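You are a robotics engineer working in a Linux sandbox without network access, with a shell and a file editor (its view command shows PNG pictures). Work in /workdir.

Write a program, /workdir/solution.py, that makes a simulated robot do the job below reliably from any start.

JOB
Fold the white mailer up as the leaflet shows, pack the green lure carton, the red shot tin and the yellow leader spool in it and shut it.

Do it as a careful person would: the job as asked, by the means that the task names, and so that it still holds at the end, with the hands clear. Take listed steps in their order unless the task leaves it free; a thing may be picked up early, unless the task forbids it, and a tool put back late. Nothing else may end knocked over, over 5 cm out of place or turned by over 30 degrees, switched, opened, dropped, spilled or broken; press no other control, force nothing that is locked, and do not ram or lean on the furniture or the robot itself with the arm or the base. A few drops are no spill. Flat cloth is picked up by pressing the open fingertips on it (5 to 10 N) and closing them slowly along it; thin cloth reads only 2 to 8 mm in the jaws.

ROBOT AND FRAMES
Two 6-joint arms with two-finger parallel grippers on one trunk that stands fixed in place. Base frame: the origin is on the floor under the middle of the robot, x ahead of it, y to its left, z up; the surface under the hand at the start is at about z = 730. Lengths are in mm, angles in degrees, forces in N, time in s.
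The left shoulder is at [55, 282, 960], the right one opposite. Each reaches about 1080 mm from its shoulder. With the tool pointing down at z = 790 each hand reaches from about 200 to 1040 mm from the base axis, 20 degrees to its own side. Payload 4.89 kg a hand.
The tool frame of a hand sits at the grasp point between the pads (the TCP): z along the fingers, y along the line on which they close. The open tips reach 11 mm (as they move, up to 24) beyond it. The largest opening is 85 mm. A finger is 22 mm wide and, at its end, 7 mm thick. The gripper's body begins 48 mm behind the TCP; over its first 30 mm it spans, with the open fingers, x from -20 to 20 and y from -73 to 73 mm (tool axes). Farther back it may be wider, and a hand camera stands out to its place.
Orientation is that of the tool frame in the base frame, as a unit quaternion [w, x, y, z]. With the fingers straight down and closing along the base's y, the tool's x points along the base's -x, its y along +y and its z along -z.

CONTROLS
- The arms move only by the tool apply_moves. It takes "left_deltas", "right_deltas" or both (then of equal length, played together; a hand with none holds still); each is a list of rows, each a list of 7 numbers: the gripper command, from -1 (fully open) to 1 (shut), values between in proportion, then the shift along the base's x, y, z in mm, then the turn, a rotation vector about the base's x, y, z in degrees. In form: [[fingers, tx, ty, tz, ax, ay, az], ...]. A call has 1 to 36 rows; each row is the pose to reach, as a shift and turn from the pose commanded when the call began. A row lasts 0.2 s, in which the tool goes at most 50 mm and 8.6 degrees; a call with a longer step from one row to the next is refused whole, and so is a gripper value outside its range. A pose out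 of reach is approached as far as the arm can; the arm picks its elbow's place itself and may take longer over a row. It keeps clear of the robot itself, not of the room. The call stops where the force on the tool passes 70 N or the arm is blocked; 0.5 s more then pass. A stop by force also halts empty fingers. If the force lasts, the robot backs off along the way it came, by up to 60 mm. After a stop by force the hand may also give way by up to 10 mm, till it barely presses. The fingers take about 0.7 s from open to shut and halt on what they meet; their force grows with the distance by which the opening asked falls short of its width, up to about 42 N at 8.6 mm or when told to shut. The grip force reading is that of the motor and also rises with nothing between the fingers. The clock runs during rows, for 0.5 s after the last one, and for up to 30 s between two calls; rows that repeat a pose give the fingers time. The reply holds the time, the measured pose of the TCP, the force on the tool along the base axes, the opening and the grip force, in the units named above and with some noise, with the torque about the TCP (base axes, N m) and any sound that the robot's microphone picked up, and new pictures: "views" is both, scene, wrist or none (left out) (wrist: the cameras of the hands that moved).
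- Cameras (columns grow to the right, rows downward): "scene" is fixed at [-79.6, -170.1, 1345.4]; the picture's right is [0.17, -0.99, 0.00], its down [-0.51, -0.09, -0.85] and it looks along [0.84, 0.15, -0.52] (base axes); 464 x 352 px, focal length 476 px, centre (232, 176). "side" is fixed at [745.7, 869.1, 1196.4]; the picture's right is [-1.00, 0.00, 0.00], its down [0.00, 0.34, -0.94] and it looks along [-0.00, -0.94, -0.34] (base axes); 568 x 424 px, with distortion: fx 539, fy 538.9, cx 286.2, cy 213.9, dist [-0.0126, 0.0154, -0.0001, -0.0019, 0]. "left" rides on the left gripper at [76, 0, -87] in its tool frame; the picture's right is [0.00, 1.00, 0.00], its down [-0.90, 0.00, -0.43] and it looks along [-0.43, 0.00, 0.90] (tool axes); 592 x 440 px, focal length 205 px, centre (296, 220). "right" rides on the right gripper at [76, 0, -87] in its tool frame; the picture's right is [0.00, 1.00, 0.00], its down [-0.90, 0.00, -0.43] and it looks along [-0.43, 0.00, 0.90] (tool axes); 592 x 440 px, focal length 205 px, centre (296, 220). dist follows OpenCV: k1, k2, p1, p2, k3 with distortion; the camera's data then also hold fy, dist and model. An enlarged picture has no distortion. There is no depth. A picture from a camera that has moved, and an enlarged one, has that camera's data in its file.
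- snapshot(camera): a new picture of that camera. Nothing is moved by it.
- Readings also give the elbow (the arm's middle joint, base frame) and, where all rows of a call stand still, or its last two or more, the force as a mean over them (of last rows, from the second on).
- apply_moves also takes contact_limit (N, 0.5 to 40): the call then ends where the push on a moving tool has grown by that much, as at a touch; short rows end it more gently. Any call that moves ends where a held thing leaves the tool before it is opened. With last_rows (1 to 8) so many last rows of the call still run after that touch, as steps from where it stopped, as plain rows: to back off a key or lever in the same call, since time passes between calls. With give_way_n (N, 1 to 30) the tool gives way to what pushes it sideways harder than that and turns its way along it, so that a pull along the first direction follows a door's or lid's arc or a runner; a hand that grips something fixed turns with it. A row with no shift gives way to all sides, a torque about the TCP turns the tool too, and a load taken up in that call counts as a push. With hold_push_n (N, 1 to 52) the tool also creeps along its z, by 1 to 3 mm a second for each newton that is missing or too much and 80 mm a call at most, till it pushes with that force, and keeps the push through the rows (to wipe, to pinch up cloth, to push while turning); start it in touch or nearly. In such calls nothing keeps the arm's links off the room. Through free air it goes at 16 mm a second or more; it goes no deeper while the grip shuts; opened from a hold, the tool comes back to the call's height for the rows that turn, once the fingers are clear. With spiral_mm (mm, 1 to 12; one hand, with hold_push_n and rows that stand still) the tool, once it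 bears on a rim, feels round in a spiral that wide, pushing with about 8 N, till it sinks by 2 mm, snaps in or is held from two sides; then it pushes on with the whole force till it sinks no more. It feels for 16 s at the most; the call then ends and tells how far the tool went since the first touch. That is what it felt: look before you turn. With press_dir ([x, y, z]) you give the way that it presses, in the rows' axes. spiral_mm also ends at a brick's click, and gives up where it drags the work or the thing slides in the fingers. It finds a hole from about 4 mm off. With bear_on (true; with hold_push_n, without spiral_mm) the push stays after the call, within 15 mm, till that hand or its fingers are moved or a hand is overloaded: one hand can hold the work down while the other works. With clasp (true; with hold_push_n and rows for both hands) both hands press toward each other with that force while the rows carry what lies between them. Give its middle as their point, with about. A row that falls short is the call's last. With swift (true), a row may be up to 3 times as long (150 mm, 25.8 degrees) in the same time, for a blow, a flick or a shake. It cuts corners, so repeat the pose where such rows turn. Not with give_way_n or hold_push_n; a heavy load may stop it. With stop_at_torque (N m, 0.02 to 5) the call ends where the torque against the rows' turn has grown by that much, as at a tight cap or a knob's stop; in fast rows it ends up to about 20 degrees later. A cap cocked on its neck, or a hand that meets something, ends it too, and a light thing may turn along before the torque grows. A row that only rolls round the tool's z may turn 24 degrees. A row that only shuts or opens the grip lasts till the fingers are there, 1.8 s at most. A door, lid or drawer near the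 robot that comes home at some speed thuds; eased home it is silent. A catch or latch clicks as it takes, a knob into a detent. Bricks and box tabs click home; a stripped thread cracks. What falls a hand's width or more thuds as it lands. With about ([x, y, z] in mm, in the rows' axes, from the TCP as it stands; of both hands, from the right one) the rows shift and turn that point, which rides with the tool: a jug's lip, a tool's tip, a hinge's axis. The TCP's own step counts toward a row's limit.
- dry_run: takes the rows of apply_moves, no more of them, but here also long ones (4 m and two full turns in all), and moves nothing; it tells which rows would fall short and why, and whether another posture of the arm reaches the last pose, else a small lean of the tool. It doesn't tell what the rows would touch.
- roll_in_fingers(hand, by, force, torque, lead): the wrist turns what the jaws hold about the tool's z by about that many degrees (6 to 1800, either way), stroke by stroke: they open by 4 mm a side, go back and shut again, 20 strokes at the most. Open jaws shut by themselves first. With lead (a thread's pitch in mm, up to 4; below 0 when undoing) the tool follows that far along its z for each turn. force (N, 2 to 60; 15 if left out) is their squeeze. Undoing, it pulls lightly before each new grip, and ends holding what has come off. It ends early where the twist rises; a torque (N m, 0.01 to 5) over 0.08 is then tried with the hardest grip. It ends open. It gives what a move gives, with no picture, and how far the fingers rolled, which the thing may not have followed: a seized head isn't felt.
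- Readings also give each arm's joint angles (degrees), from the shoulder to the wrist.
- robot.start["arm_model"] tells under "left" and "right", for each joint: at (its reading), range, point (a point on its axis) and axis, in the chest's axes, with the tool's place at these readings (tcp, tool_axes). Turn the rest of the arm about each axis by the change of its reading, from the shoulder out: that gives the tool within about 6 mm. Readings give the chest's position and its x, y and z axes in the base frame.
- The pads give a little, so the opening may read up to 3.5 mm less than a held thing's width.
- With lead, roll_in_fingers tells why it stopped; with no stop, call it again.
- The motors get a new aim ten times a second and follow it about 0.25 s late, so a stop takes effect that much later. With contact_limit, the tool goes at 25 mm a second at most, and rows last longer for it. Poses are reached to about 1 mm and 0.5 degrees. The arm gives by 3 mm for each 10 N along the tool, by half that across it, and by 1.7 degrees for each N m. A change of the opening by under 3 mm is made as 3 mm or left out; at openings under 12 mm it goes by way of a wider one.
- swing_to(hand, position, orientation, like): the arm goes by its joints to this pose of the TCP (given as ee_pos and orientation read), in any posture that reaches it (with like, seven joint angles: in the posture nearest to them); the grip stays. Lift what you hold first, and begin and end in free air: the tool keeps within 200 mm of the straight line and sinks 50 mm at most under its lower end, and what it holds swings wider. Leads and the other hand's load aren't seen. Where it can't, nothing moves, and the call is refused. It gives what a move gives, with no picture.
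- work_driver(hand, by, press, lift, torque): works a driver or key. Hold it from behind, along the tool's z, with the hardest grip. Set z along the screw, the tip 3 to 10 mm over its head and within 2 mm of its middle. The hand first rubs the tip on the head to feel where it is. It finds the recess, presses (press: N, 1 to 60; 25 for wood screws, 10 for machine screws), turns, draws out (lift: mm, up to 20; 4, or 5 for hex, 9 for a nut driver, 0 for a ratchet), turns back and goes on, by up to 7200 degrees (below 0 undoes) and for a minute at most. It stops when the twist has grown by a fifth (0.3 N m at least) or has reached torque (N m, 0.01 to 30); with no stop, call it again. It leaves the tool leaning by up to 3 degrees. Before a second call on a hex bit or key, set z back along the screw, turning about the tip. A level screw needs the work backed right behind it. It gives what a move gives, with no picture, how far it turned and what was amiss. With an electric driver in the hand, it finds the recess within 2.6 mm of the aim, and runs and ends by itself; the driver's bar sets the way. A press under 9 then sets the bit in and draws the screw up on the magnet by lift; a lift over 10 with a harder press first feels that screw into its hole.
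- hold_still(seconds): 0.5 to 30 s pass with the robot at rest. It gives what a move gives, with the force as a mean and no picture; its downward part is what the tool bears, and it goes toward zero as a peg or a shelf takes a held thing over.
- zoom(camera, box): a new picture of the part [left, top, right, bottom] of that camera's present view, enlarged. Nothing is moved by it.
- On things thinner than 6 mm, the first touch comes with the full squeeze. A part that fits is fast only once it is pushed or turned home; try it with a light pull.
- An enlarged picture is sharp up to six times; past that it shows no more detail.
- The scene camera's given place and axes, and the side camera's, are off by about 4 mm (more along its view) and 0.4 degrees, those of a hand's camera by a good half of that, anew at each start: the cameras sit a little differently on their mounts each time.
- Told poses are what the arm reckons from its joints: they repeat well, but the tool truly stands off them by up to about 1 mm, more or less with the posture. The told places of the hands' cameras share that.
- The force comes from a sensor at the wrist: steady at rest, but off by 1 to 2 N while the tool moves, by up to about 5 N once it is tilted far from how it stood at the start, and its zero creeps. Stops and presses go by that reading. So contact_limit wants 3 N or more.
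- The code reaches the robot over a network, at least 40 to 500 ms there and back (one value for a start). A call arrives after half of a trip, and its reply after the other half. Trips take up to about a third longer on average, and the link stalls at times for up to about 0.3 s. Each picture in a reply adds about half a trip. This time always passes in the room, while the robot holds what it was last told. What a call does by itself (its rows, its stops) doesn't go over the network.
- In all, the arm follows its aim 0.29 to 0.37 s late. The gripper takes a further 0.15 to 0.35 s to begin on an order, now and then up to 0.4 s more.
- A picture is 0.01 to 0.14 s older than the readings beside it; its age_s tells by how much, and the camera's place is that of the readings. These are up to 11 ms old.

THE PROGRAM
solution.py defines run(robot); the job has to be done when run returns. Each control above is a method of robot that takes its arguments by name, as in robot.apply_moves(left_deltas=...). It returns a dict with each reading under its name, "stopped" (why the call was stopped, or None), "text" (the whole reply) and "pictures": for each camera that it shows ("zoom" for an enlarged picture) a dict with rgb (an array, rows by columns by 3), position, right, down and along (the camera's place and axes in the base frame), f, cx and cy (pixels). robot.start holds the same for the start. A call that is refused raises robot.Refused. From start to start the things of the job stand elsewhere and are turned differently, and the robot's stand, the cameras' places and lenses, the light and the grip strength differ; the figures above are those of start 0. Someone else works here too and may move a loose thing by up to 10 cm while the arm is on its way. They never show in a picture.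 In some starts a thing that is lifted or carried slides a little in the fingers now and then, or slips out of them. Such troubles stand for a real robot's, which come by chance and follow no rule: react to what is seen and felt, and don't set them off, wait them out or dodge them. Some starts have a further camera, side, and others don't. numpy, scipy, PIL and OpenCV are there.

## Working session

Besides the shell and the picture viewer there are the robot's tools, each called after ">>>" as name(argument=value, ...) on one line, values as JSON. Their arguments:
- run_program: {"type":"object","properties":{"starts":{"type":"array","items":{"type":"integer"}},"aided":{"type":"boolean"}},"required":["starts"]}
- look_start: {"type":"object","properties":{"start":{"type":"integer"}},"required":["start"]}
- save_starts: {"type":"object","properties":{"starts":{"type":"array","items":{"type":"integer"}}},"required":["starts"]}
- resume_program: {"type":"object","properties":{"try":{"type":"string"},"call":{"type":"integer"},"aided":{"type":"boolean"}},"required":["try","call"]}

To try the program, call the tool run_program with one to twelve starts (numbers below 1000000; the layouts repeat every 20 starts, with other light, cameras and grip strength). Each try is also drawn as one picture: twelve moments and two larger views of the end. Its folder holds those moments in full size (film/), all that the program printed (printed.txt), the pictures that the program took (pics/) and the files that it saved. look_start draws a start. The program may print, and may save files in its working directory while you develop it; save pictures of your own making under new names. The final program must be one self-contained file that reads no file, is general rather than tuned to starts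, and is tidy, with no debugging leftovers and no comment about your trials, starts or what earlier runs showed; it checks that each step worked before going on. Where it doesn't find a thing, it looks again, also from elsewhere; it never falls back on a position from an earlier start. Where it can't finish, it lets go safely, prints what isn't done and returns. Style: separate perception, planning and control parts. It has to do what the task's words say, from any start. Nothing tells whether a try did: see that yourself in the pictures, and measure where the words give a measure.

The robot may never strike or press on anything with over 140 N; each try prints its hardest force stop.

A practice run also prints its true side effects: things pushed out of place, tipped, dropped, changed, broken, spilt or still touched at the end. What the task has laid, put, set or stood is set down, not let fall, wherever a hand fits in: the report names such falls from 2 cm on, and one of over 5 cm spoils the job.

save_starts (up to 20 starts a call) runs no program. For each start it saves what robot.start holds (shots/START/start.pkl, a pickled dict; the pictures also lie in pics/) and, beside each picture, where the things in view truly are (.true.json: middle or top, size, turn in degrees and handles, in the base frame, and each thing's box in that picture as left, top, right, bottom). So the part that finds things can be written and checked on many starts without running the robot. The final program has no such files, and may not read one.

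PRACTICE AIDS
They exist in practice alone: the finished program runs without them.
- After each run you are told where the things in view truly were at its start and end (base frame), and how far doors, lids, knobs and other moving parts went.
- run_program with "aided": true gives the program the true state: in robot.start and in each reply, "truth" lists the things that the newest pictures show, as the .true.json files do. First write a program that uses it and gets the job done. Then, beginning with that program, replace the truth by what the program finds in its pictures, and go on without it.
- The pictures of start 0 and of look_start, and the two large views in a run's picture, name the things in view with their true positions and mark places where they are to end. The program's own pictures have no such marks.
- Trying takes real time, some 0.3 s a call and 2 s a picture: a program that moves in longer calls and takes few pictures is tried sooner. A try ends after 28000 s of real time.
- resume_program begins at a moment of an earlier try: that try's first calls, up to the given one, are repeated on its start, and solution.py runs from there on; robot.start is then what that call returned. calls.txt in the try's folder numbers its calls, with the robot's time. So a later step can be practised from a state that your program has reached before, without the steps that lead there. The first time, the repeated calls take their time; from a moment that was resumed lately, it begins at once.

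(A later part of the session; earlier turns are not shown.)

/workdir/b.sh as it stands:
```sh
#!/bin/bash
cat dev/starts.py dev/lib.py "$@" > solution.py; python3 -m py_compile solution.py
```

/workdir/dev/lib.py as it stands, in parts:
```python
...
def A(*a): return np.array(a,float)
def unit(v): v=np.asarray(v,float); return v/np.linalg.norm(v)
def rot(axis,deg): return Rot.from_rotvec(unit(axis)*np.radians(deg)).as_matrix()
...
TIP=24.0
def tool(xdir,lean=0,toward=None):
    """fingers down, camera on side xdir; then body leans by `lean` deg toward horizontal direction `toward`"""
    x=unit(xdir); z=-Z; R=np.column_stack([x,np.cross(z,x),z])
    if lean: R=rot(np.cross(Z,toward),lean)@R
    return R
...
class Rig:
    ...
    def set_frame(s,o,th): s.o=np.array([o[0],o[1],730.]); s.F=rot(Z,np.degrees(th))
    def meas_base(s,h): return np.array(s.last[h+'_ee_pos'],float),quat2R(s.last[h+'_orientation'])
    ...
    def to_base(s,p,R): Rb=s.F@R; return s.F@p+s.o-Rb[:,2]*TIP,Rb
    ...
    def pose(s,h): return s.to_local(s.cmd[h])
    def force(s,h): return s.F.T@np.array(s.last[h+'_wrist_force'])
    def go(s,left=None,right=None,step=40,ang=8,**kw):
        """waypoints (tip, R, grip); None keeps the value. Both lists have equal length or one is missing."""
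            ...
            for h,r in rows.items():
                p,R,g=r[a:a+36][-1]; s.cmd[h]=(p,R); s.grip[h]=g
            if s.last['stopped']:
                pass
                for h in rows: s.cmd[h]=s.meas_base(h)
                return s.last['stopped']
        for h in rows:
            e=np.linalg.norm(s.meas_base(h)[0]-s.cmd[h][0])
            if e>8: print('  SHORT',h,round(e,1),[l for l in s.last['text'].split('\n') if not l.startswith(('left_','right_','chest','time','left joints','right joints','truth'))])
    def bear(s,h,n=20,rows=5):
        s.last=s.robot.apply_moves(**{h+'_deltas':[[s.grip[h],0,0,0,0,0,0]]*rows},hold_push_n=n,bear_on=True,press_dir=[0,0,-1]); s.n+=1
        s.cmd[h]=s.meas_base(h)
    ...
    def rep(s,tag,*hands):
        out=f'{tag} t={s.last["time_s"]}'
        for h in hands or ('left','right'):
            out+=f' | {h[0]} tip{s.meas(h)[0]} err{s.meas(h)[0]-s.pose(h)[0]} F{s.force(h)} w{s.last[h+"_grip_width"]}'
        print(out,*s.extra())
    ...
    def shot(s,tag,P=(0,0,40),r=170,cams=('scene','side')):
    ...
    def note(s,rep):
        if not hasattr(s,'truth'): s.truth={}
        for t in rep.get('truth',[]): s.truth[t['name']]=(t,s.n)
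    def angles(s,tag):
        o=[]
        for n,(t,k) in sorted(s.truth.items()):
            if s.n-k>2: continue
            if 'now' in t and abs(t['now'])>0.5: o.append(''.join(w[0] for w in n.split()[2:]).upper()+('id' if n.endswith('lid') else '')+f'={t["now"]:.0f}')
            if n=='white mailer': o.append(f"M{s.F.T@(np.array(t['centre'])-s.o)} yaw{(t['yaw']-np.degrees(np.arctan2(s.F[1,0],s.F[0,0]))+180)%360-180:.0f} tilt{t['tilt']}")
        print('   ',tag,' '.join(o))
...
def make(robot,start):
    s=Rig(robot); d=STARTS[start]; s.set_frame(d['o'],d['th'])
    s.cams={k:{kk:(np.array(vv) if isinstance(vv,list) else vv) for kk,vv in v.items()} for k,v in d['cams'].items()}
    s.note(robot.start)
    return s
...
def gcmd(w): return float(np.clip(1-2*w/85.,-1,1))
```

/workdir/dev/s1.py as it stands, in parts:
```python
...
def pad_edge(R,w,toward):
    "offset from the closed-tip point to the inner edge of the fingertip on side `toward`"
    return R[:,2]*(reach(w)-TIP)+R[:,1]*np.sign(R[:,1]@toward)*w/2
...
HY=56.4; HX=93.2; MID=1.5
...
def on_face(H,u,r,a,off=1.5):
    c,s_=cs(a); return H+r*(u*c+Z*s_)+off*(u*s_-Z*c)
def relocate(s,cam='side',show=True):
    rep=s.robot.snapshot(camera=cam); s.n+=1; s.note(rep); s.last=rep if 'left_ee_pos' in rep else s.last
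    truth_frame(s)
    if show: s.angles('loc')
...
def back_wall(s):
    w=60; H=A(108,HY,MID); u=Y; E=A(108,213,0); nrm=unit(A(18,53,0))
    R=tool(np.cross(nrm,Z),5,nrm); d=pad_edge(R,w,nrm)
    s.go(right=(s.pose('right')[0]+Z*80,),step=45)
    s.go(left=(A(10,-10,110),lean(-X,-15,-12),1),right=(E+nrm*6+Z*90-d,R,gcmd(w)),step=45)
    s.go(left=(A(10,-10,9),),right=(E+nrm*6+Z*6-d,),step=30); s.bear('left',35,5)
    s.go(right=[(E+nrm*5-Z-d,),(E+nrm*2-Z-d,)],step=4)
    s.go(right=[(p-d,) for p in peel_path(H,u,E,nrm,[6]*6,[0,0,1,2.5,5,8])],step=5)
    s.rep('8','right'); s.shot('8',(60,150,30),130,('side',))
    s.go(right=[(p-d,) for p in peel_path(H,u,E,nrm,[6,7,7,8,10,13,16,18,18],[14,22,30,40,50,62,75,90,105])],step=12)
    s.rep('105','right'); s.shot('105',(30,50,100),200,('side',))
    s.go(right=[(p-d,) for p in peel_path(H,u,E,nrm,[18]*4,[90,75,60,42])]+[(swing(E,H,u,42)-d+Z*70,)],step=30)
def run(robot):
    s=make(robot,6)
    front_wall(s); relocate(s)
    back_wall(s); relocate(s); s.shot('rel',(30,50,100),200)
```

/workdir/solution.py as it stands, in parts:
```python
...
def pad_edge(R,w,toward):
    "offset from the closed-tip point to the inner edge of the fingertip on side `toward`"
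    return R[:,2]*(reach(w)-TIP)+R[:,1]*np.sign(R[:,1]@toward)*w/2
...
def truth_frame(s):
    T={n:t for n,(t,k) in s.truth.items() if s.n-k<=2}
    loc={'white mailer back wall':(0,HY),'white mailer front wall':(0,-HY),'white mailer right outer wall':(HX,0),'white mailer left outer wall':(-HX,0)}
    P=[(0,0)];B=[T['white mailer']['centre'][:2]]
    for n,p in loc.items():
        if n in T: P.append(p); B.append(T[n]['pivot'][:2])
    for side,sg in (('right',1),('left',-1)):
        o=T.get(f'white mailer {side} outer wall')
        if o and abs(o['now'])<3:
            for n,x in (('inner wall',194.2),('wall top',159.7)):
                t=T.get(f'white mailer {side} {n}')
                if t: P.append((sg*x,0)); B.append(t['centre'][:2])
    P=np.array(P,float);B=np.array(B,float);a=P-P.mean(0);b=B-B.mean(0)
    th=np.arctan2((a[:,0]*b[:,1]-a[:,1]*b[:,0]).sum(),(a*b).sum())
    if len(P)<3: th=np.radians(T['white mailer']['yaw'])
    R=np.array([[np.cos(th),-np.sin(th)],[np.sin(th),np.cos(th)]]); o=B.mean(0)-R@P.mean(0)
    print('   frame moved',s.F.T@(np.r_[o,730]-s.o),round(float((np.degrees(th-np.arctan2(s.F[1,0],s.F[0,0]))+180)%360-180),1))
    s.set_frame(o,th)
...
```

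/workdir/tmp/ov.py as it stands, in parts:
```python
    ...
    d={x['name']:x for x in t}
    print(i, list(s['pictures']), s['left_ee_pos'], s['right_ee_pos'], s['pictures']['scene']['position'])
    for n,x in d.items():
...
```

>>> run_program(starts=[6], aided=true)

```text
start 6: the program ran to its end; ended at 53 s after 22 calls; force stops 0; side effects: order box is still touched; order box front is still touched; picture: runs/014_start6/film.png
truly, at the start (base frame, mm): white mailer middle [536.0, -49.0, 731.0], turned -147.0 degrees; green lure carton middle [803.0, 215.0, 738.0], turned -46.0 degrees; white mailer inside top [538.0, -52.0, 733.0], turned -147.0 degrees; red shot tin middle [685.0, 237.0, 738.0], turned -153.0 degrees; yellow leader spool middle [613.0, 178.0, 738.0], turned 153.0 degrees; white mailer lid middle [631.0, -195.0, 731.0], turned to -0.0 degrees (shut 90.0, open 0.0); white mailer right lid wing middle [543.0, -253.0, 731.0], turned to 0.0 degrees (shut 90.0, open 0.0); white mailer back wall middle [584.0, -123.0, 731.0], turned to -0.0 degrees (shut 90.0, open 0.0); white mailer right back ear middle [487.0, -184.0, 731.0], turned to 0.0 degrees (shut 90.0, open 0.0); white mailer tuck flap middle [677.0, -265.0, 731.0], turned to -0.0 degrees (shut 90.0, open 0.0); white mailer left lid wing middle [720.0, -138.0, 731.0], turned to 0.0 degrees (shut 90.0, open 0.0); white mailer right outer wall middle [431.0, -117.0, 731.0], turned to -0.0 degrees (shut 90.0, open 0.0); white mailer left back ear middle [680.0, -59.0, 731.0], turned to 0.0 degrees (shut 90.0, open 0.0); white mailer right wall top middle [402.0, -136.0, 731.0], turned to 0.0 degrees (shut 90.0, open 0.0); white mailer right inner wall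 middle [374.0, -155.0, 731.0], turned to 0.0 degrees (shut 90.0, open 0.0); white mailer left outer wall middle [641.0, 19.0, 731.0], turned to -0.0 degrees (shut 90.0, open 0.0)
truly, at the end (base frame, mm): white mailer middle [538.0, -49.0, 731.0], turned -148.0 degrees; green lure carton middle [803.0, 215.0, 738.0], turned -46.0 degrees; white mailer inside top [540.0, -53.0, 733.0], turned -148.0 degrees; red shot tin middle [685.0, 237.0, 738.0], turned -153.0 degrees; yellow leader spool middle [613.0, 178.0, 738.0], turned 153.0 degrees; white mailer front wall middle [503.0, 7.0, 761.0], turned to 71.3 degrees (shut 90.0, open 0.0); white mailer back wall middle [585.0, -124.0, 731.0], turned to 0.0 degrees (shut 90.0, open 0.0); white mailer right outer wall middle [432.0, -116.0, 732.0], turned to 0.2 degrees (shut 90.0, open 0.0); white mailer right front ear middle [403.0, -48.0, 758.0], turned to -16.6 degrees (shut 90.0, open 0.0); white mailer left front ear middle [596.0, 73.0, 758.0], turned to -17.0 degrees (shut 90.0, open 0.0); white mailer left outer wall middle [644.0, 17.0, 731.0], turned to 0.0 degrees (shut 90.0, open 0.0); white mailer right back ear middle [486.0, -184.0, 732.0], turned to 0.1 degrees (shut 90.0, open 0.0); white mailer left back ear middle [681.0, -62.0, 732.0], turned to 0.0 degrees (shut 90.0, open 0.0); white mailer right wall top middle [402.0, -134.0, 732.0], turned to -0.0 degrees (shut 90.0, open 0.0); white mailer left wall top middle [673.0, 35.0, 732.0], turned to -0.0 degrees (shut 90.0, open 0.0); white mailer right lid wing middle [540.0, -251.0, 749.0], turned to 0.4 degrees (shut 90.0, open 0.0)
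truly, parts that move: white mailer lid turns from 90 (shut) to 0 (open) degrees: -0 at the start, -0 to 2.9 on the way, 2.9 at the end; white mailer right lid wing turns from 90 (shut) to 0 (open) degrees: 0 at the start, 0 to 1.5 on the way, 0.4 at the end; white mailer back wall turns from 90 (shut) to 0 (open) degrees: -0 at the start, -0 to 1.1 on the way, 0 at the end; white mailer right back ear turns from 90 (shut) to 0 (open) degrees: 0 at the start, 0 to 0.1 on the way, 0.1 at the end; white mailer tuck flap turns from 90 (shut) to 0 (open) degrees: -0 at the start, -0 to -0 on the way, 0 at the end; white mailer left lid wing turns from 90 (shut) to 0 (open) degrees: 0 at the start, 0 to 0 on the way, 0 at the end; white mailer right outer wall turns from 90 (shut) to 0 (open) degrees: -0 at the start, -0 to 0.2 on the way, 0.2 at the end; white mailer left back ear turns from 90 (shut) to 0 (open) degrees: 0 at the start, 0 to 0 on the way, 0 at the end
15 t=13.2 | l tip[-30.8 -84.5  10.7] err[-0.8 -3.4 -0.6] F[ -4.8 -10.6  -1.1] w61.5
end t=19.5 | l tip[-29.5  26.5  18.3] err[ 0.5 -1.4  4.2] F[ 0.9 -5.6  9.7] w64.0
    fw M[-0.9  1.9  1. ] yaw-1 tilt0 FW=151 LFE=-42 RFE=-42
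   frame moved [-0.9  1.9  0. ] -0.8
    loc M[ 0. -0.  1.] yaw-0 tilt0 FW=75 LFE=-18 RFE=-18
  SHORT right 14.2 []
  SHORT right 13.7 []
  SHORT right 8.5 []
  SHORT right 14.0 []
8 t=38.0 | r tip[ 96.6 182.6   4.5] err[  0.3   5.5 -13.1] F[ 2.2 16.5  0.2] w62.8
    8 M[ 0. -0.  1.] yaw-0 tilt0 BW=1 FW=72 LFE=-18 Lid=3 RFE=-17 RLW=2
  SHORT right 13.6 []
105 t=46.0 | r tip[ 92.5  -8.6 117.8] err[  0.   -0.2 -13.6] F[0.1 0.7 0.2] w60.5
    105 M[-0.5 -0.9  1. ] yaw-0 tilt0 FW=71 LFE=-17 Lid=3 RFE=-17 RLW=2
  SHORT right 13.8 []
   frame moved [-0.2 -0.6  0. ] -0.3
    loc M[-0.3 -0.3  1. ] yaw0 tilt0 FW=71 LFE=-17 RFE=-17
    rel M[-0.3 -0.3  1. ] yaw0 tilt0 FW=71 LFE=-17 RFE=-17
```

View /workdir/runs/014_start6/sheet.jpg

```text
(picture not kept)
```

```bash
cd /workdir && cat runs/014_start6/calls.txt
```

```text
1 4.9 s apply_moves
2 6.6 s apply_moves
3 8.7 s apply_moves
4 10.5 s apply_moves
5 13.2 s apply_moves
6 19.5 s apply_moves
7 20.1 s zoom
8 23.9 s apply_moves
9 24.4 s snapshot
10 26.2 s apply_moves
11 28.4 s apply_moves
12 30.4 s apply_moves
13 32.6 s apply_moves
14 34.9 s apply_moves
15 38.0 s apply_moves
16 38.6 s zoom
17 46.0 s apply_moves
18 46.6 s zoom
19 50.2 s apply_moves
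20 50.6 s snapshot
21 51.3 s zoom
22 52.0 s zoom
```

```bash
cd /workdir && python3 - <<'E'
import re
s=open('dev/s1.py').read()
s=s[:s.index('def run(robot)')]
s=s.replace("""    s.go(right=(s.pose('right')[0]+Z*80,),step=45)
""","""    let_go(s,'right')
""")
s+='''def let_go(s,h,z=90):
    p,R=s.pose(h); s.go(**{h:[(p+Z*25,),(p+Z*z,),(p+Z*z,)]},step=45); s.cmd[h]=s.meas_base(h)
def resume(robot,start=6):
    s=make(robot,start); s.truth={}; relocate(s); return s
'''
open('dev/s1.py','w').write(s)
l=open('dev/lib.py').read()
l=l.replace("if e>8: print('  SHORT'","if e>12: print('  SHORT'")
open('dev/lib.py','w').write(l)
E
cat > dev/e1.py <<'E'
def run(robot):
    s=resume(robot)
    w=60; H=A(-30,-HY,MID); u=-Y
    R=tool(-X,5,u); d=pad_edge(R,w,u); s.grip['left']=gcmd(w)
    s.go(left=(on_face(H,u,55,62)-d,R),step=30)
    for top,dwell in ((166,0),(166,0),(166,8),(176,0),(183,0)):
        s.go(left=[(on_face(H,u,56,a)-d,) for a in (70,90,110,130,145,158,top)],step=14)
        s.rep(f'{top} {dwell}','left'); relocate(s)
        if dwell: robot.hold_still(seconds=dwell)
        s.go(left=[(on_face(H,u,55,a)-d,) for a in (150,130,110,90,70,62)],step=25); relocate(s)
E
./b.sh dev/s1.py dev/e1.py
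```

```text
(no output)
```

>>> resume_program(try="014_start6", call=8, aided=true)

```text
start 6: the program ran to its end; ended at 74 s after 23 calls; force stops 0; side effects: order box is still touched; picture: runs/015_start6/film.png
truly, at the start (base frame, mm): white mailer middle [536.0, -49.0, 731.0], turned -147.0 degrees; green lure carton middle [803.0, 215.0, 738.0], turned -46.0 degrees; white mailer inside top [538.0, -52.0, 733.0], turned -147.0 degrees; red shot tin middle [685.0, 237.0, 738.0], turned -153.0 degrees; yellow leader spool middle [613.0, 178.0, 738.0], turned 153.0 degrees; white mailer lid middle [631.0, -195.0, 731.0], turned to -0.0 degrees (shut 90.0, open 0.0); white mailer right lid wing middle [543.0, -253.0, 731.0], turned to 0.0 degrees (shut 90.0, open 0.0); white mailer back wall middle [584.0, -123.0, 731.0], turned to -0.0 degrees (shut 90.0, open 0.0); white mailer right back ear middle [487.0, -184.0, 731.0], turned to 0.0 degrees (shut 90.0, open 0.0); white mailer tuck flap middle [677.0, -265.0, 731.0], turned to -0.0 degrees (shut 90.0, open 0.0); white mailer left lid wing middle [720.0, -138.0, 731.0], turned to 0.0 degrees (shut 90.0, open 0.0); white mailer right outer wall middle [431.0, -117.0, 731.0], turned to -0.0 degrees (shut 90.0, open 0.0); white mailer left back ear middle [680.0, -59.0, 731.0], turned to 0.0 degrees (shut 90.0, open 0.0); white mailer right wall top middle [402.0, -136.0, 731.0], turned to 0.0 degrees (shut 90.0, open 0.0); white mailer right inner wall middle [374.0, -155.0, 731.0], turned to 0.0 degrees (shut 90.0, open 0.0); white mailer left outer wall middle [641.0, 19.0, 731.0], turned to -0.0 degrees (shut 90.0, open 0.0)
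truly, at the end (base frame, mm): white mailer middle [539.0, -50.0, 731.0], turned -148.0 degrees; green lure carton middle [803.0, 215.0, 738.0], turned -46.0 degrees; white mailer inside top [541.0, -54.0, 733.0], turned -148.0 degrees; red shot tin middle [685.0, 237.0, 738.0], turned -153.0 degrees; yellow leader spool middle [613.0, 178.0, 738.0], turned 153.0 degrees; white mailer front wall middle [511.0, -6.0, 762.0], turned to 96.9 degrees (shut 90.0, open 0.0); white mailer right outer wall middle [433.0, -117.0, 732.0], turned to 0.2 degrees (shut 90.0, open 0.0); white mailer right back ear middle [487.0, -185.0, 732.0], turned to 0.1 degrees (shut 90.0, open 0.0); white mailer back wall middle [586.0, -125.0, 732.0], turned to 0.2 degrees (shut 90.0, open 0.0); white mailer left front ear middle [593.0, 67.0, 764.0], turned to -44.8 degrees (shut 90.0, open 0.0); white mailer right wall top middle [403.0, -135.0, 732.0], turned to -0.0 degrees (shut 90.0, open 0.0); white mailer right front ear middle [410.0, -48.0, 764.0], turned to -44.8 degrees (shut 90.0, open 0.0); white mailer left outer wall middle [645.0, 16.0, 732.0], turned to 0.0 degrees (shut 90.0, open 0.0); white mailer right inner wall middle [374.0, -153.0, 732.0], turned to -0.0 degrees (shut 90.0, open 0.0); white mailer right lid wing middle [542.0, -254.0, 732.0], turned to 0.0 degrees (shut 90.0, open 0.0); white mailer lid middle [631.0, -198.0, 732.0], turned to -0.1 degrees (shut 90.0, open 0.0)
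truly, parts that move: white mailer lid turns from 90 (shut) to 0 (open) degrees: -0 at the start, -0.1 to -0 on the way, -0.1 at the end; white mailer right lid wing turns from 90 (shut) to 0 (open) degrees: 0 at the start, 0 to 0 on the way, 0 at the end; white mailer back wall turns from 90 (shut) to 0 (open) degrees: -0 at the start, -0 to 0.2 on the way, 0.2 at the end; white mailer right back ear turns from 90 (shut) to 0 (open) degrees: 0 at the start, 0 to 0.1 on the way, 0.1 at the end; white mailer tuck flap turns from 90 (shut) to 0 (open) degrees: -0 at the start, -0 to -0 on the way, -0 at the end; white mailer left lid wing turns from 90 (shut) to 0 (open) degrees: 0 at the start, 0 to 0 on the way, 0 at the end; white mailer right outer wall turns from 90 (shut) to 0 (open) degrees: -0 at the start, -0 to 0.2 on the way, 0.2 at the end; white mailer left back ear turns from 90 (shut) to 0 (open) degrees: 0 at the start, 0 to 0 on the way, 0 at the end
   frame moved [-1.   1.9  0. ] -0.8
    loc M[ 0. -0.  1.] yaw-0 tilt0 FW=75 LFE=-18 RFE=-18
166 0 t=30.6 | l tip[-29.3  27.4  18.4] err[ 0.7 -0.5  4.3] F[-0.3 -6.4 10.6] w61.2
   frame moved [0. 0. 0.] -0.0
    loc M[ 0. -0.  1.] yaw-0 tilt0 FW=160 LFE=-73 RFE=-73
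   frame moved [0. 0. 0.] 0.0
    loc M[ 0. -0.  1.] yaw-0 tilt0 FW=90 LFE=-37 RFE=-37
166 0 t=38.3 | l tip[-30.2  27.4  18.2] err[-0.2 -0.5  4.1] F[-0.5 -6.6 10.4] w61.5
   frame moved [0. 0. 0.] 0.0
    loc M[ 0. -0.  1.] yaw-0 tilt0 FW=160 LFE=-74 RFE=-74
   frame moved [0. 0. 0.] 0.0
    loc M[ 0. -0.  1.] yaw-0 tilt0 FW=93 LFE=-39 RFE=-39
166 8 t=45.6 | l tip[-29.9  27.6  18.1] err[ 0.1 -0.4  4. ] F[-1.3 -5.9 10.1] w61.5
   frame moved [-0.2  0.   0. ] -0.1
    loc M[ 0.2 -0.1  1. ] yaw-0 tilt0 FW=160 LFE=-74 RFE=-74
   frame moved [-0.3  0.3  0. ] -0.1
    loc M[-0.4  0.1  1. ] yaw-0 tilt0 FW=96 LFE=-43 RFE=-43
176 0 t=62.7 | l tip[-30.   28.5  15.4] err[-0.  -1.2 10.9] F[  1.1 -10.3  26. ] w63.2
   frame moved [-0.2  0.1  0. ] -0.0
    loc M[-0.2 -0.   1. ] yaw-0 tilt0 FW=162 LFE=-79 RFE=-79
   frame moved [0. 0. 0.] 0.0
    loc M[-0.2 -0.   1. ] yaw-0 tilt0 FW=97 LFE=-44 RFE=-44
  SHORT left 15.4 []
183 0 t=70.0 | l tip[-29.6  26.4  12.7] err[ 0.4 -3.5 15.1] F[  3.3 -19.1  36.9] w65.5
   frame moved [0. 0. 0.] 0.0
    loc M[-0.2 -0.   1. ] yaw-0 tilt0 FW=162 LFE=-79 RFE=-79
   frame moved [0. 0. 0.] 0.0
    loc M[-0.2 -0.   1. ] yaw-0 tilt0 FW=97 LFE=-45 RFE=-45
```

```bash
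cd /workdir && python3 -c "
from PIL import Image
import numpy as np
a=np.array(Image.open('runs/014_start6/pics/007_zoom.png').convert('RGB')).astype(float)
a=(255*(a/255)**.55).astype('uint8')[0:300,50:450]
Image.fromarray(a).resize((1000,750),Image.BICUBIC).save('tmp/o.png')"; ls runs/015_start6/pics | head -30; cat runs/015_start6/calls.txt | head -12
```

```text
013_side.json
013_side.png
017_side.json
017_side.png
020_side.json
020_side.png
022_side.json
022_side.png
025_side.json
025_side.png
027_side.json
027_side.png
031_side.json
031_side.png
034_side.json
034_side.png
036_side.json
036_side.png
039_side.json
039_side.png
041_side.json
041_side.png
1 4.9 s apply_moves
2 6.6 s apply_moves
3 8.7 s apply_moves
4 10.5 s apply_moves
5 13.2 s apply_moves
6 19.5 s apply_moves
7 20.1 s zoom
8 23.9 s apply_moves
9 24.4 s snapshot
10 26.4 s apply_moves
11 30.6 s apply_moves
12 31.1 s snapshotTraceback (most recent call last):
  File "<string>", line 4, in <module>
    a=np.array(Image.open('runs/014_start6/pics/007_zoom.png').convert('RGB')).astype(float)
               ~~~~~~~~~~^^^^^^^^^^^^^^^^^^^^^^^^^^^^^^^^^^^^^
    fp = builtins.open(filename, "rb")
FileNotFoundError: [Errno 2] No such file or directory: 'runs/014_start6/pics/007_zoom.png'
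```

View /workdir/tmp/o.png

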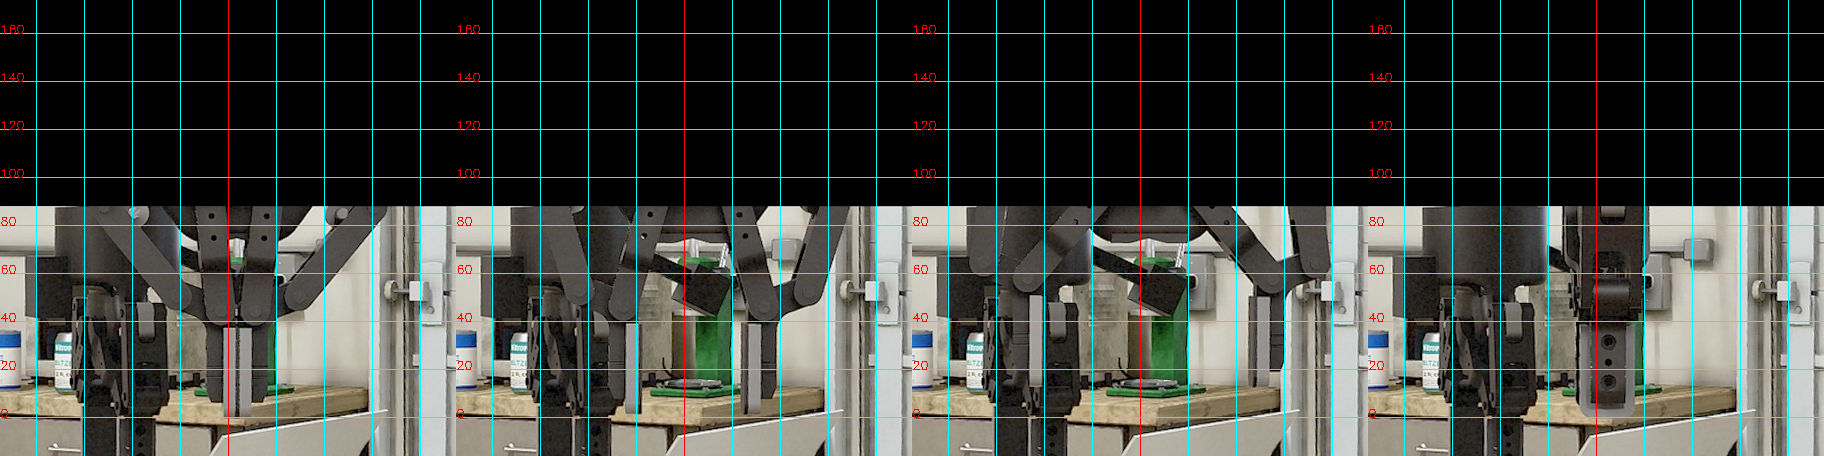

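```bash
cd /workdir && ls runs/014_start6/pics/*zoom.png; python3 -c "
from PIL import Image
import numpy as np,glob
a=np.array(Image.open(sorted(glob.glob('runs/014_start6/pics/*zoom.png'))[0]).convert('RGB')).astype(float)
a=(255*(a/255)**.55).astype('uint8')[0:300,50:450]
Image.fromarray(a).resize((800,600),Image.BICUBIC).save('tmp/o.png')"
```

```text
runs/014_start6/pics/010_zoom.png
runs/014_start6/pics/022_zoom.png
runs/014_start6/pics/025_zoom.png
runs/014_start6/pics/028_zoom.png
runs/014_start6/pics/030_zoom.png
```

View /workdir/tmp/o.png

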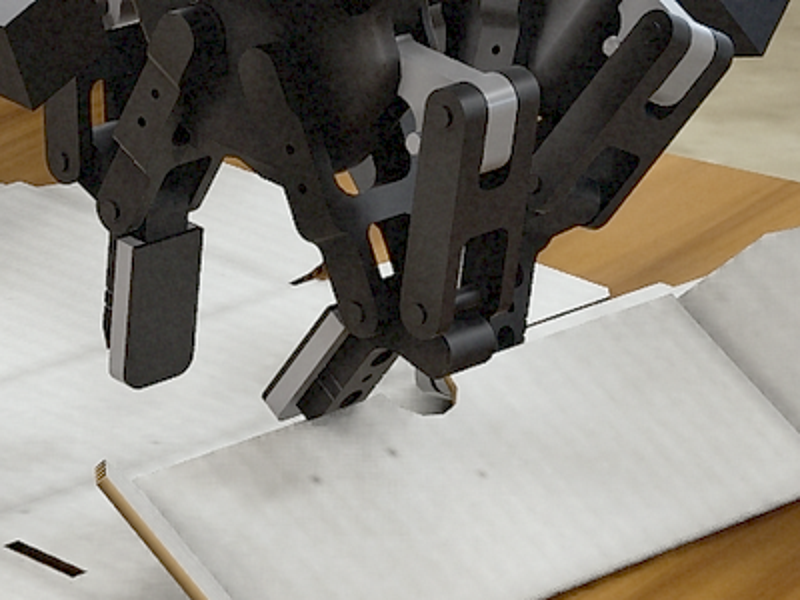

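```bash
cd /workdir
cat > dev/s1.py <<'E'
def reach(w): return 24.4-57.15*(1-np.sqrt(1-((w/2-5.6)/57.15)**2))
def pad_edge(R,w,toward):
    "offset from the closed-tip point to the inner edge of the fingertip on side `toward`"
    return R[:,2]*(reach(w)-TIP)+R[:,1]*np.sign(R[:,1]@toward)*w/2
def lean(xdir,lx=0,ly=0):
    a=np.hypot(lx,ly); return tool(xdir,a,A(lx,ly,0)) if a else tool(xdir)
def cs(a): return np.cos(np.radians(a)),np.sin(np.radians(a))
HY=56.4; HX=93.2; MID=1.5
def swing(P,H,u,a): return H+rot(np.cross(u,Z),a)@(P-H)
def on_face(H,u,r,a,off=1.5):
    c,s_=cs(a); return H+r*(u*c+Z*s_)+off*(u*s_-Z*c)
def relocate(s,cam='side',show=True):
    rep=s.robot.snapshot(camera=cam); s.n+=1; s.note(rep); s.last=rep if 'left_ee_pos' in rep else s.last
    truth_frame(s)
    if show: s.angles('loc')
def truth_frame(s):
    T={n:t for n,(t,k) in s.truth.items() if s.n-k<=2}
    loc={'white mailer back wall':(0,HY),'white mailer front wall':(0,-HY),'white mailer right outer wall':(HX,0),'white mailer left outer wall':(-HX,0)}
    P=[];B=[]
    if 'white mailer' in T: P=[(0,0)];B=[T['white mailer']['centre'][:2]]
    for n,p in loc.items():
        if n in T: P.append(p); B.append(T[n]['pivot'][:2])
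    for side,sg in (('right',1),('left',-1)):
        o=T.get(f'white mailer {side} outer wall')
        if o and abs(o['now'])<3:
            for n,x in (('inner wall',194.2),('wall top',159.7)):
                t=T.get(f'white mailer {side} {n}')
                if t: P.append((sg*x,0)); B.append(t['centre'][:2])
    if len(P)<2: print('   no frame'); return
    P=np.array(P,float);B=np.array(B,float);a=P-P.mean(0);b=B-B.mean(0)
    th=np.arctan2((a[:,0]*b[:,1]-a[:,1]*b[:,0]).sum(),(a*b).sum())
    R=np.array([[np.cos(th),-np.sin(th)],[np.sin(th),np.cos(th)]]); o=B.mean(0)-R@P.mean(0)
    print('   moved',(s.F.T@(np.r_[o,730]-s.o))[:2],round(float((np.degrees(th-np.arctan2(s.F[1,0],s.F[0,0]))+180)%360-180),1),end='')
    s.set_frame(o,th)
def ang(s,n): return s.truth['white mailer '+n][0]['now']
def let_go(s,h,z=90):
    p,R=s.pose(h); s.go(**{h:[(p+Z*25,),(p+Z*z,),(p+Z*z,)]},step=45); s.cmd[h]=s.meas_base(h)
def resume(robot,start=6):
    s=make(robot,start); s.truth={}; relocate(s); return s
def press(s,h,p,R,z=90,n=30):
    s.go(**{h:[(A(p[0],p[1],z),R,1),(A(p[0],p[1],9),)]},step=45); s.bear(h,n,5)
def peel_path(H,u,edge,nrm,pre,angles):
    return [swing(edge-nrm*d+Z*MID,H,u,a)-Z*(MID+1)*cs(a)[0]+u*0 for a,d in zip(angles,pre)]
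def front_wall(s):
    w=60; H=A(-30,-HY,MID); u=-Y; E=A(-30,-119.4,0)
    R=tool(-X,5,u); d=pad_edge(R,w,u)
    s.go(left=(E+u*6+Z*90-d,R,gcmd(w)),right=(A(50,30,90),lean(X,25,15),1),step=45)
    s.go(left=(E+u*6+Z*6-d,),right=(A(50,30,9),),step=30); s.bear('right',35,5)
    s.go(left=[(E+u*5-Z-d,),(E+u*2-Z-d,)]+[(p-d,) for p in peel_path(H,u,E,u,[6]*6,[0,0,3,6,10,15])],step=4)
    s.go(left=[(p-d,) for p in peel_path(H,u,E,u,[6]*6,[22,32,45,58,70,80])],step=12)
    s.rep('80','left')
    edge=lambda a,dz=10: on_face(H,u,63,a)-Z*dz
    s.go(left=[(p-d,) for p in (on_face(H,u,63,65),on_face(H,u,68,45),on_face(H,u,76,32),on_face(H,u,76,20),edge(35),edge(50),edge(65),edge(80))+tuple(on_face(H,u,r,a) for r,a in ((52,92),(53,105),(54,120),(55,135),(56,148),(56,158),(56,166)))],step=14)
    s.rep('end','left'); s.shot('fw',(0,-20,30),130,('side',))
    s.go(left=[(on_face(H,u,55,a)-d,) for a in (145,120,95,70)]+[(on_face(H,u,55,70)-d+Z*60,)],step=30)
def back_raise(s):
    w=60; H=A(108,HY,MID); u=Y; E=A(108,213,0); nrm=unit(A(18,53,0))
    R=tool(np.cross(nrm,Z),5,nrm); d=pad_edge(R,w,nrm)
    let_go(s,'right')
    s.go(left=(A(0,0,110),lean(-Y,-15,-10),1),right=(E+nrm*6+Z*90-d,R,gcmd(w)),step=45)
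    s.go(left=(A(0,0,9),),right=(E+nrm*6+Z*6-d,),step=30); s.bear('left',35,5)
    s.go(right=[(E+nrm*5-Z-d,),(E+nrm*2-Z-d,)]+[(p-d,) for p in peel_path(H,u,E,nrm,[6]*6,[0,0,1,2.5,5,8])],step=5)
    s.rep('8','right'); s.shot('8',(60,150,30),130,('scene',))
    s.go(right=[(p-d,) for p in peel_path(H,u,E,nrm,[6,7,7,7,7,7,7,7],[14,22,30,40,52,65,78,92])],step=16)
    s.rep('92','right'); s.shot('92',(30,50,100),200,('scene',))
    s.go(right=[(p-d,) for p in peel_path(H,u,E,nrm,[7,4,0,-10],[75,60,45,40])]+[(swing(E,H,u,40)-d+Z*90+u*10,)],step=30)
def back_fold(s):
    H=A(30,HY,MID); u=Y
    let_go(s,'left',110)
    R=tool(X)
    s.go(left=(A(-145,-10,100),lean(-X,-25,0),gcmd(60)),right=(on_face(H,u,200,42,0)+Y*60+Z*60,R,1),step=45)
    s.go(left=(A(-145,-10,3),),right=(on_face(H,u,200,42,0)+Y*55,),step=45); s.bear('left',40,5)
    s.go(right=[(on_face(H,u,r,a,o),) for r,a,o in ((200,48,20),(190,60,20),(175,75,25),(162,90,25),(155,105,15),(150,120,6))],step=30)
    s.rep('120','right'); s.shot('120',(0,0,100),200,('scene',))
    s.go(right=[(on_face(H,u,r,a,o),) for r,a,o in ((120,128,6),(95,135,6),(80,142,5),(78,152,4),(78,160,3),(78,165,3))],step=15)
    s.rep('165','right'); s.shot('165',(0,-30,40),200)
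    s.go(right=[(on_face(H,u,r,a,o),) for r,a,o in ((85,150,5),(110,135,6),(150,120,8),(170,100,25),(200,80,25),(260,78,25))],step=35)
E
cat > dev/e1.py <<'E'
def run(robot):
    s=make(robot,6)
    front_wall(s); relocate(s)
    back_raise(s); relocate(s,'scene')
    if ang(s,'back wall')<30: return
    back_fold(s); relocate(s,'scene'); s.shot('rel',(30,50,100),200)
E
./b.sh dev/s1.py dev/e1.py
```

```text
(no output)
```

>>> run_program(starts=[6], aided=true)

```text
start 6: the program ran to its end; ended at 51 s after 19 calls; force stops 0; side effects: order box is still touched; picture: runs/016_start6/film.png
truly, at the start (base frame, mm): white mailer middle [536.0, -49.0, 731.0], turned -147.0 degrees; green lure carton middle [803.0, 215.0, 738.0], turned -46.0 degrees; white mailer inside top [538.0, -52.0, 733.0], turned -147.0 degrees; red shot tin middle [685.0, 237.0, 738.0], turned -153.0 degrees; yellow leader spool middle [613.0, 178.0, 738.0], turned 153.0 degrees; white mailer lid middle [631.0, -195.0, 731.0], turned to -0.0 degrees (shut 90.0, open 0.0); white mailer right lid wing middle [543.0, -253.0, 731.0], turned to 0.0 degrees (shut 90.0, open 0.0); white mailer back wall middle [584.0, -123.0, 731.0], turned to -0.0 degrees (shut 90.0, open 0.0); white mailer right back ear middle [487.0, -184.0, 731.0], turned to 0.0 degrees (shut 90.0, open 0.0); white mailer tuck flap middle [677.0, -265.0, 731.0], turned to -0.0 degrees (shut 90.0, open 0.0); white mailer left lid wing middle [720.0, -138.0, 731.0], turned to 0.0 degrees (shut 90.0, open 0.0); white mailer right outer wall middle [431.0, -117.0, 731.0], turned to -0.0 degrees (shut 90.0, open 0.0); white mailer left back ear middle [680.0, -59.0, 731.0], turned to 0.0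 degrees (shut 90.0, open 0.0); white mailer right wall top middle [402.0, -136.0, 731.0], turned to 0.0 degrees (shut 90.0, open 0.0); white mailer right inner wall middle [374.0, -155.0, 731.0], turned to 0.0 degrees (shut 90.0, open 0.0); white mailer left outer wall middle [641.0, 19.0, 731.0], turned to -0.0 degrees (shut 90.0, open 0.0)
truly, at the end (base frame, mm): white mailer middle [538.0, -50.0, 731.0], turned -148.0 degrees; green lure carton middle [803.0, 215.0, 738.0], turned -46.0 degrees; white mailer inside top [540.0, -53.0, 733.0], turned -148.0 degrees; red shot tin middle [685.0, 237.0, 738.0], turned -153.0 degrees; yellow leader spool middle [613.0, 178.0, 738.0], turned 153.0 degrees; white mailer front wall middle [506.0, 0.0, 763.0], turned to 84.6 degrees (shut 90.0, open 0.0); white mailer back wall middle [585.0, -125.0, 731.0], turned to 0.0 degrees (shut 90.0, open 0.0); white mailer left outer wall middle [644.0, 17.0, 732.0], turned to 0.1 degrees (shut 90.0, open 0.0); white mailer left front ear middle [592.0, 71.0, 760.0], turned to -34.4 degrees (shut 90.0, open 0.0); white mailer right outer wall middle [432.0, -117.0, 732.0], turned to 0.1 degrees (shut 90.0, open 0.0); white mailer right front ear middle [405.0, -47.0, 760.0], turned to -34.4 degrees (shut 90.0, open 0.0); white mailer left back ear middle [682.0, -62.0, 732.0], turned to 0.0 degrees (shut 90.0, open 0.0); white mailer right back ear middle [487.0, -185.0, 732.0], turned to 0.1 degrees (shut 90.0, open 0.0); white mailer left wall top middle [673.0, 35.0, 732.0], turned to -0.0 degrees (shut 90.0, open 0.0); white mailer right wall top middle [403.0, -135.0, 732.0], turned to -0.0 degrees (shut 90.0, open 0.0); white mailer lid middle [631.0, -197.0, 738.0],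 turned to 7.0 degrees (shut 90.0, open 0.0)
truly, parts that move: white mailer lid turns from 90 (shut) to 0 (open) degrees: -0 at the start, -0 to 7 on the way, 7 at the end; white mailer right lid wing turns from 90 (shut) to 0 (open) degrees: 0 at the start, 0 to 3.8 on the way, 3.8 at the end; white mailer back wall turns from 90 (shut) to 0 (open) degrees: -0 at the start, -0 to 3.3 on the way, 0 at the end; white mailer right back ear turns from 90 (shut) to 0 (open) degrees: 0 at the start, 0 to 0.1 on the way, 0.1 at the end; white mailer tuck flap turns from 90 (shut) to 0 (open) degrees: -0 at the start, -0 to -0 on the way, -0 at the end; white mailer left lid wing turns from 90 (shut) to 0 (open) degrees: 0 at the start, 0 to 0 on the way, 0 at the end; white mailer right outer wall turns from 90 (shut) to 0 (open) degrees: -0 at the start, -0 to 0.1 on the way, 0.1 at the end; white mailer left back ear turns from 90 (shut) to 0 (open) degrees: 0 at the start, 0 to 0 on the way, 0 at the end
80 t=15.2 | l tip[-30.7 -38.3  58.4] err[-0.7 -2.3  3.6] F[-3.1 -6.1  8.7] w61.5
end t=22.1 | l tip[-29.1  27.3  18.9] err[ 0.9 -0.6  4.8] F[ 0.1 -4.6  9.8] w61.5
    fw M[-0.9  1.9  1. ] yaw-1 tilt0 FW=159 LFE=-70 RFE=-70
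   moved [-0.9  1.9] -0.8    loc M[ 0. -0.  1.] yaw-0 tilt0 FW=85 LFE=-34 RFE=-34
  SHORT right 13.9 []
8 t=40.1 | r tip[ 97.9 181.3  18.4] err[1.6 4.2 0.8] F[ 4.1 13.6  1.1] w62.0
    8 M[ 0. -0.  1.] yaw-0 tilt0 BW=3 FW=85 LFE=-34 Lid=7 RFE=-34 RLW=4
92 t=46.5 | r tip[ 96.1  22.  149.3] err[ 0.1 -0.4  0.3] F[0.2 0.6 0.5] w59.5
    92 M[ 0. -0.  1.] yaw-0 tilt0 FW=85 LFE=-34 Lid=7 RFE=-34 RLW=4
   moved [ 0. -0.] -0.1    loc M[0. 0. 1.] yaw-0 tilt0 FW=85 LFE=-34 Lid=7 RFE=-34
```

View /workdir/runs/016_start6/sheet.jpg

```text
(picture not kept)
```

```bash
cd /workdir && cat runs/016_start6/calls.txt | tr '\n' ';'; ls runs/016_start6/film
```

```text
1 4.8 s apply_moves;2 6.5 s apply_moves;3 8.7 s apply_moves;4 12.2 s apply_moves;5 15.2 s apply_moves;6 22.1 s apply_moves;7 22.6 s zoom;8 25.8 s apply_moves;9 26.4 s snapshot;10 28.6 s apply_moves;11 32.2 s apply_moves;12 34.5 s apply_moves;13 36.5 s apply_moves;14 40.1 s apply_moves;15 40.6 s zoom;16 46.5 s apply_moves;17 47.0 s zoom;18 50.4 s apply_moves;19 50.9 s snapshot;00_0s.png
01_7s.png
02_12s.png
03_12s.png
04_22s.png
05_29s.png
06_34s.png
07_40s.png
08_46s.png
09_46s.png
10_51s.png
11_51s.png
```

```bash
cd /workdir && cat >> dev/lib.py <<'E'
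import pickle, base64
class Counting:
    "dev: counts calls and stores the rig's state before each one (= state after the previous)"
    def __init__(s,robot,n0=0): s._r=robot; s.k=n0; s.rig=None; s.states={}
    def keep(s):
        g=s.rig
        if g is not None:
            s.states[s.k]=dict(cmd={h:(p.tolist(),R.tolist()) for h,(p,R) in g.cmd.items()},grip=dict(g.grip),o=g.o.tolist(),F=g.F.tolist())
            json.dump(s.states,open('states.json','w'))
    def __getattr__(s,n):
        v=getattr(s._r,n)
        if n in ('start','Refused'): return v
        def f(**kw):
            s.keep(); s.k+=1; return v(**kw)
        return f
def begin(robot,start=6):
    st=globals().get('STATE'); c=Counting(robot,st['k'] if st else 0); s=make(c,start); c.rig=s
    if st:
        s.cmd={h:(np.array(p),np.array(R)) for h,(p,R) in st['cmd'].items()}; s.grip=st['grip']; s.o=np.array(st['o']); s.F=np.array(st['F']); s.truth={}
    return s
E
cat > b.sh <<'E'
#!/bin/bash
# usage: [FROM=run:call] ./b.sh files...
cat dev/starts.py dev/lib.py "$@" > solution.py
if [ -n "$FROM" ]; then python3 - <<P >> solution.py
import json,glob
r,k="$FROM".split(':'); d=json.load(open(glob.glob(f'runs/{r}*/states.json')[0]))[k]; d['k']=int(k); print('STATE=',repr(d))
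P
fi
python3 -m py_compile solution.py
E
cat > dev/e1.py <<'E'
def run(robot):
    s=begin(robot); relocate(s,'scene'); s.grip={'left':1,'right':gcmd(60)}
    w=60; H=A(108,HY,MID); u=Y; E=A(108,213,0); nrm=unit(A(18,53,0))
    R=tool(np.cross(nrm,Z),5,nrm); d=pad_edge(R,w,nrm)
    s.cmd['right']=s.to_base(peel_path(H,u,E,nrm,[6],[8])[0]-d,R)
    for a in (12,16,20,25,30,36,44):
        s.go(right=[(p-d,) for p in peel_path(H,u,E,nrm,[7],[a])],step=8); s.rep(str(a),'right'); s.shot(str(a),(80,170,50),110,('scene',))
        if np.linalg.norm(s.force('right'))<1.2: break
E
./b.sh dev/s1.py dev/e1.py
```

```text
(no output)
```

>>> resume_program(try="016_start6", call=14, aided=true)

```text
start 6: the program ran to its end; ended at 55 s after 13 calls; force stops 0; side effects: order box is still touched; picture: runs/017_start6/film.png
truly, at the start (base frame, mm): white mailer middle [536.0, -49.0, 731.0], turned -147.0 degrees; green lure carton middle [803.0, 215.0, 738.0], turned -46.0 degrees; white mailer inside top [538.0, -52.0, 733.0], turned -147.0 degrees; red shot tin middle [685.0, 237.0, 738.0], turned -153.0 degrees; yellow leader spool middle [613.0, 178.0, 738.0], turned 153.0 degrees; white mailer lid middle [631.0, -195.0, 731.0], turned to -0.0 degrees (shut 90.0, open 0.0); white mailer right lid wing middle [543.0, -253.0, 731.0], turned to 0.0 degrees (shut 90.0, open 0.0); white mailer back wall middle [584.0, -123.0, 731.0], turned to -0.0 degrees (shut 90.0, open 0.0); white mailer right back ear middle [487.0, -184.0, 731.0], turned to 0.0 degrees (shut 90.0, open 0.0); white mailer tuck flap middle [677.0, -265.0, 731.0], turned to -0.0 degrees (shut 90.0, open 0.0); white mailer left lid wing middle [720.0, -138.0, 731.0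], turned to 0.0 degrees (shut 90.0, open 0.0); white mailer right outer wall middle [431.0, -117.0, 731.0], turned to -0.0 degrees (shut 90.0, open 0.0); white mailer left back ear middle [680.0, -59.0, 731.0], turned to 0.0 degrees (shut 90.0, open 0.0); white mailer right wall top middle [402.0, -136.0, 731.0], turned to 0.0 degrees (shut 90.0, open 0.0); white mailer right inner wall middle [374.0, -155.0, 731.0], turned to 0.0 degrees (shut 90.0, open 0.0); white mailer left outer wall middle [641.0, 19.0, 731.0], turned to -0.0 degrees (shut 90.0, open 0.0)
truly, at the end (base frame, mm): white mailer middle [538.0, -50.0, 731.0], turned -148.0 degrees; green lure carton middle [803.0, 215.0, 738.0], turned -46.0 degrees; white mailer inside top [540.0, -53.0, 733.0], turned -148.0 degrees; red shot tin middle [685.0, 237.0, 738.0], turned -153.0 degrees; yellow leader spool middle [613.0, 178.0, 738.0], turned 153.0 degrees; white mailer front wall middle [506.0, 1.0, 763.0], turned to 84.6 degrees (shut 90.0, open 0.0); white mailer back wall middle [585.0, -124.0, 731.0], turned to 0.0 degrees (shut 90.0, open 0.0); white mailer right lid wing middle [542.0, -253.0, 738.0], turned to 0.1 degrees (shut 90.0, open 0.0); white mailer left outer wall middle [644.0, 17.0, 732.0], turned to 0.0 degrees (shut 90.0, open 0.0); white mailer left front ear middle [593.0, 71.0, 760.0], turned to -34.4 degrees (shut 90.0, open 0.0); white mailer right back ear middle [487.0, -184.0, 732.0], turned to 0.1 degrees (shut 90.0, open 0.0); white mailer right outer wall middle [432.0, -116.0, 732.0], turned to 0.1 degrees (shut 90.0, open 0.0); white mailer right front ear middle [405.0, -46.0, 760.0], turned to -34.4 degrees (shut 90.0, open 0.0); white mailer lid middle [631.0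, -197.0, 738.0], turned to 6.5 degrees (shut 90.0, open 0.0); white mailer left back ear middle [682.0, -62.0, 732.0], turned to 0.0 degrees (shut 90.0, open 0.0); white mailer left wall top middle [673.0, 36.0, 732.0], turned to -0.0 degrees (shut 90.0, open 0.0)
truly, parts that move: white mailer lid turns from 90 (shut) to 0 (open) degrees: -0 at the start, -0 to 26.7 on the way, 6.5 at the end; white mailer right lid wing turns from 90 (shut) to 0 (open) degrees: 0 at the start, 0 to 9.2 on the way, 0.1 at the end; white mailer back wall turns from 90 (shut) to 0 (open) degrees: -0 at the start, -0 to 11.8 on the way, 0 at the end; white mailer right back ear turns from 90 (shut) to 0 (open) degrees: 0 at the start, 0 to 0.1 on the way, 0.1 at the end; white mailer tuck flap turns from 90 (shut) to 0 (open) degrees: -0 at the start, -0 to -0 on the way, -0 at the end; white mailer left lid wing turns from 90 (shut) to 0 (open) degrees: 0 at the start, 0 to 0 on the way, 0 at the end; white mailer right outer wall turns from 90 (shut) to 0 (open) degrees: -0 at the start, -0 to 0.1 on the way, 0.1 at the end; white mailer left back ear turns from 90 (shut) to 0 (open) degrees: 0 at the start, 0 to 0 on the way, 0 at the end
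   moved [-0.9  1.9] -0.8    loc M[0. 0. 1.] yaw-0 tilt0 BW=3 FW=85 LFE=-34 Lid=7 RFE=-34 RLW=4
12 t=42.4 | r tip[ 97.8 178.8  29.7] err[1.8 4.5 1.9] F[ 3.9 13.9  2.6] w62.0
    12 M[0. 0. 1.] yaw-0 tilt0 BW=5 FW=85 LFE=-34 Lid=10 RFE=-34 RLW=6
16 t=44.7 | r tip[ 97.6 175.8  39.8] err[1.6 4.  1.8] F[ 5.  13.5  2. ] w62.0
    16 M[0. 0. 1.] yaw-0 tilt0 BW=7 FW=85 LFE=-34 Lid=14 RFE=-34 RLW=7
20 t=47.0 | r tip[ 97.8 172.5  49.5] err[1.8 3.8 1.5] F[ 3.3 11.5  2.5] w61.5
    20 M[0. 0. 1.] yaw-0 tilt0 BW=9 FW=85 LFE=-34 Lid=15 RFE=-34 RLW=9
25 t=49.4 | r tip[ 97.9 166.7  61.5] err[1.9 3.1 1.3] F[2.9 8.3 2.5] w61.2
    25 M[0. 0. 1.] yaw-0 tilt0 BW=10 FW=85 LFE=-34 Lid=21 RFE=-34 RLW=9
30 t=51.8 | r tip[ 97.9 159.5  72.9] err[1.9 1.9 1. ] F[3.4 6.  1.6] w60.8
    30 M[0. 0. 1.] yaw-0 tilt0 BW=12 FW=85 LFE=-34 Lid=27 RFE=-34 RLW=9
36 t=54.0 | r tip[ 96.9 148.9  85.5] err[ 0.9 -0.1  0.3] F[ 0.  -0.4  0. ] w59.5
    36 M[0. 0. 1.] yaw-0 tilt0 FW=85 LFE=-34 Lid=6 RFE=-34
```

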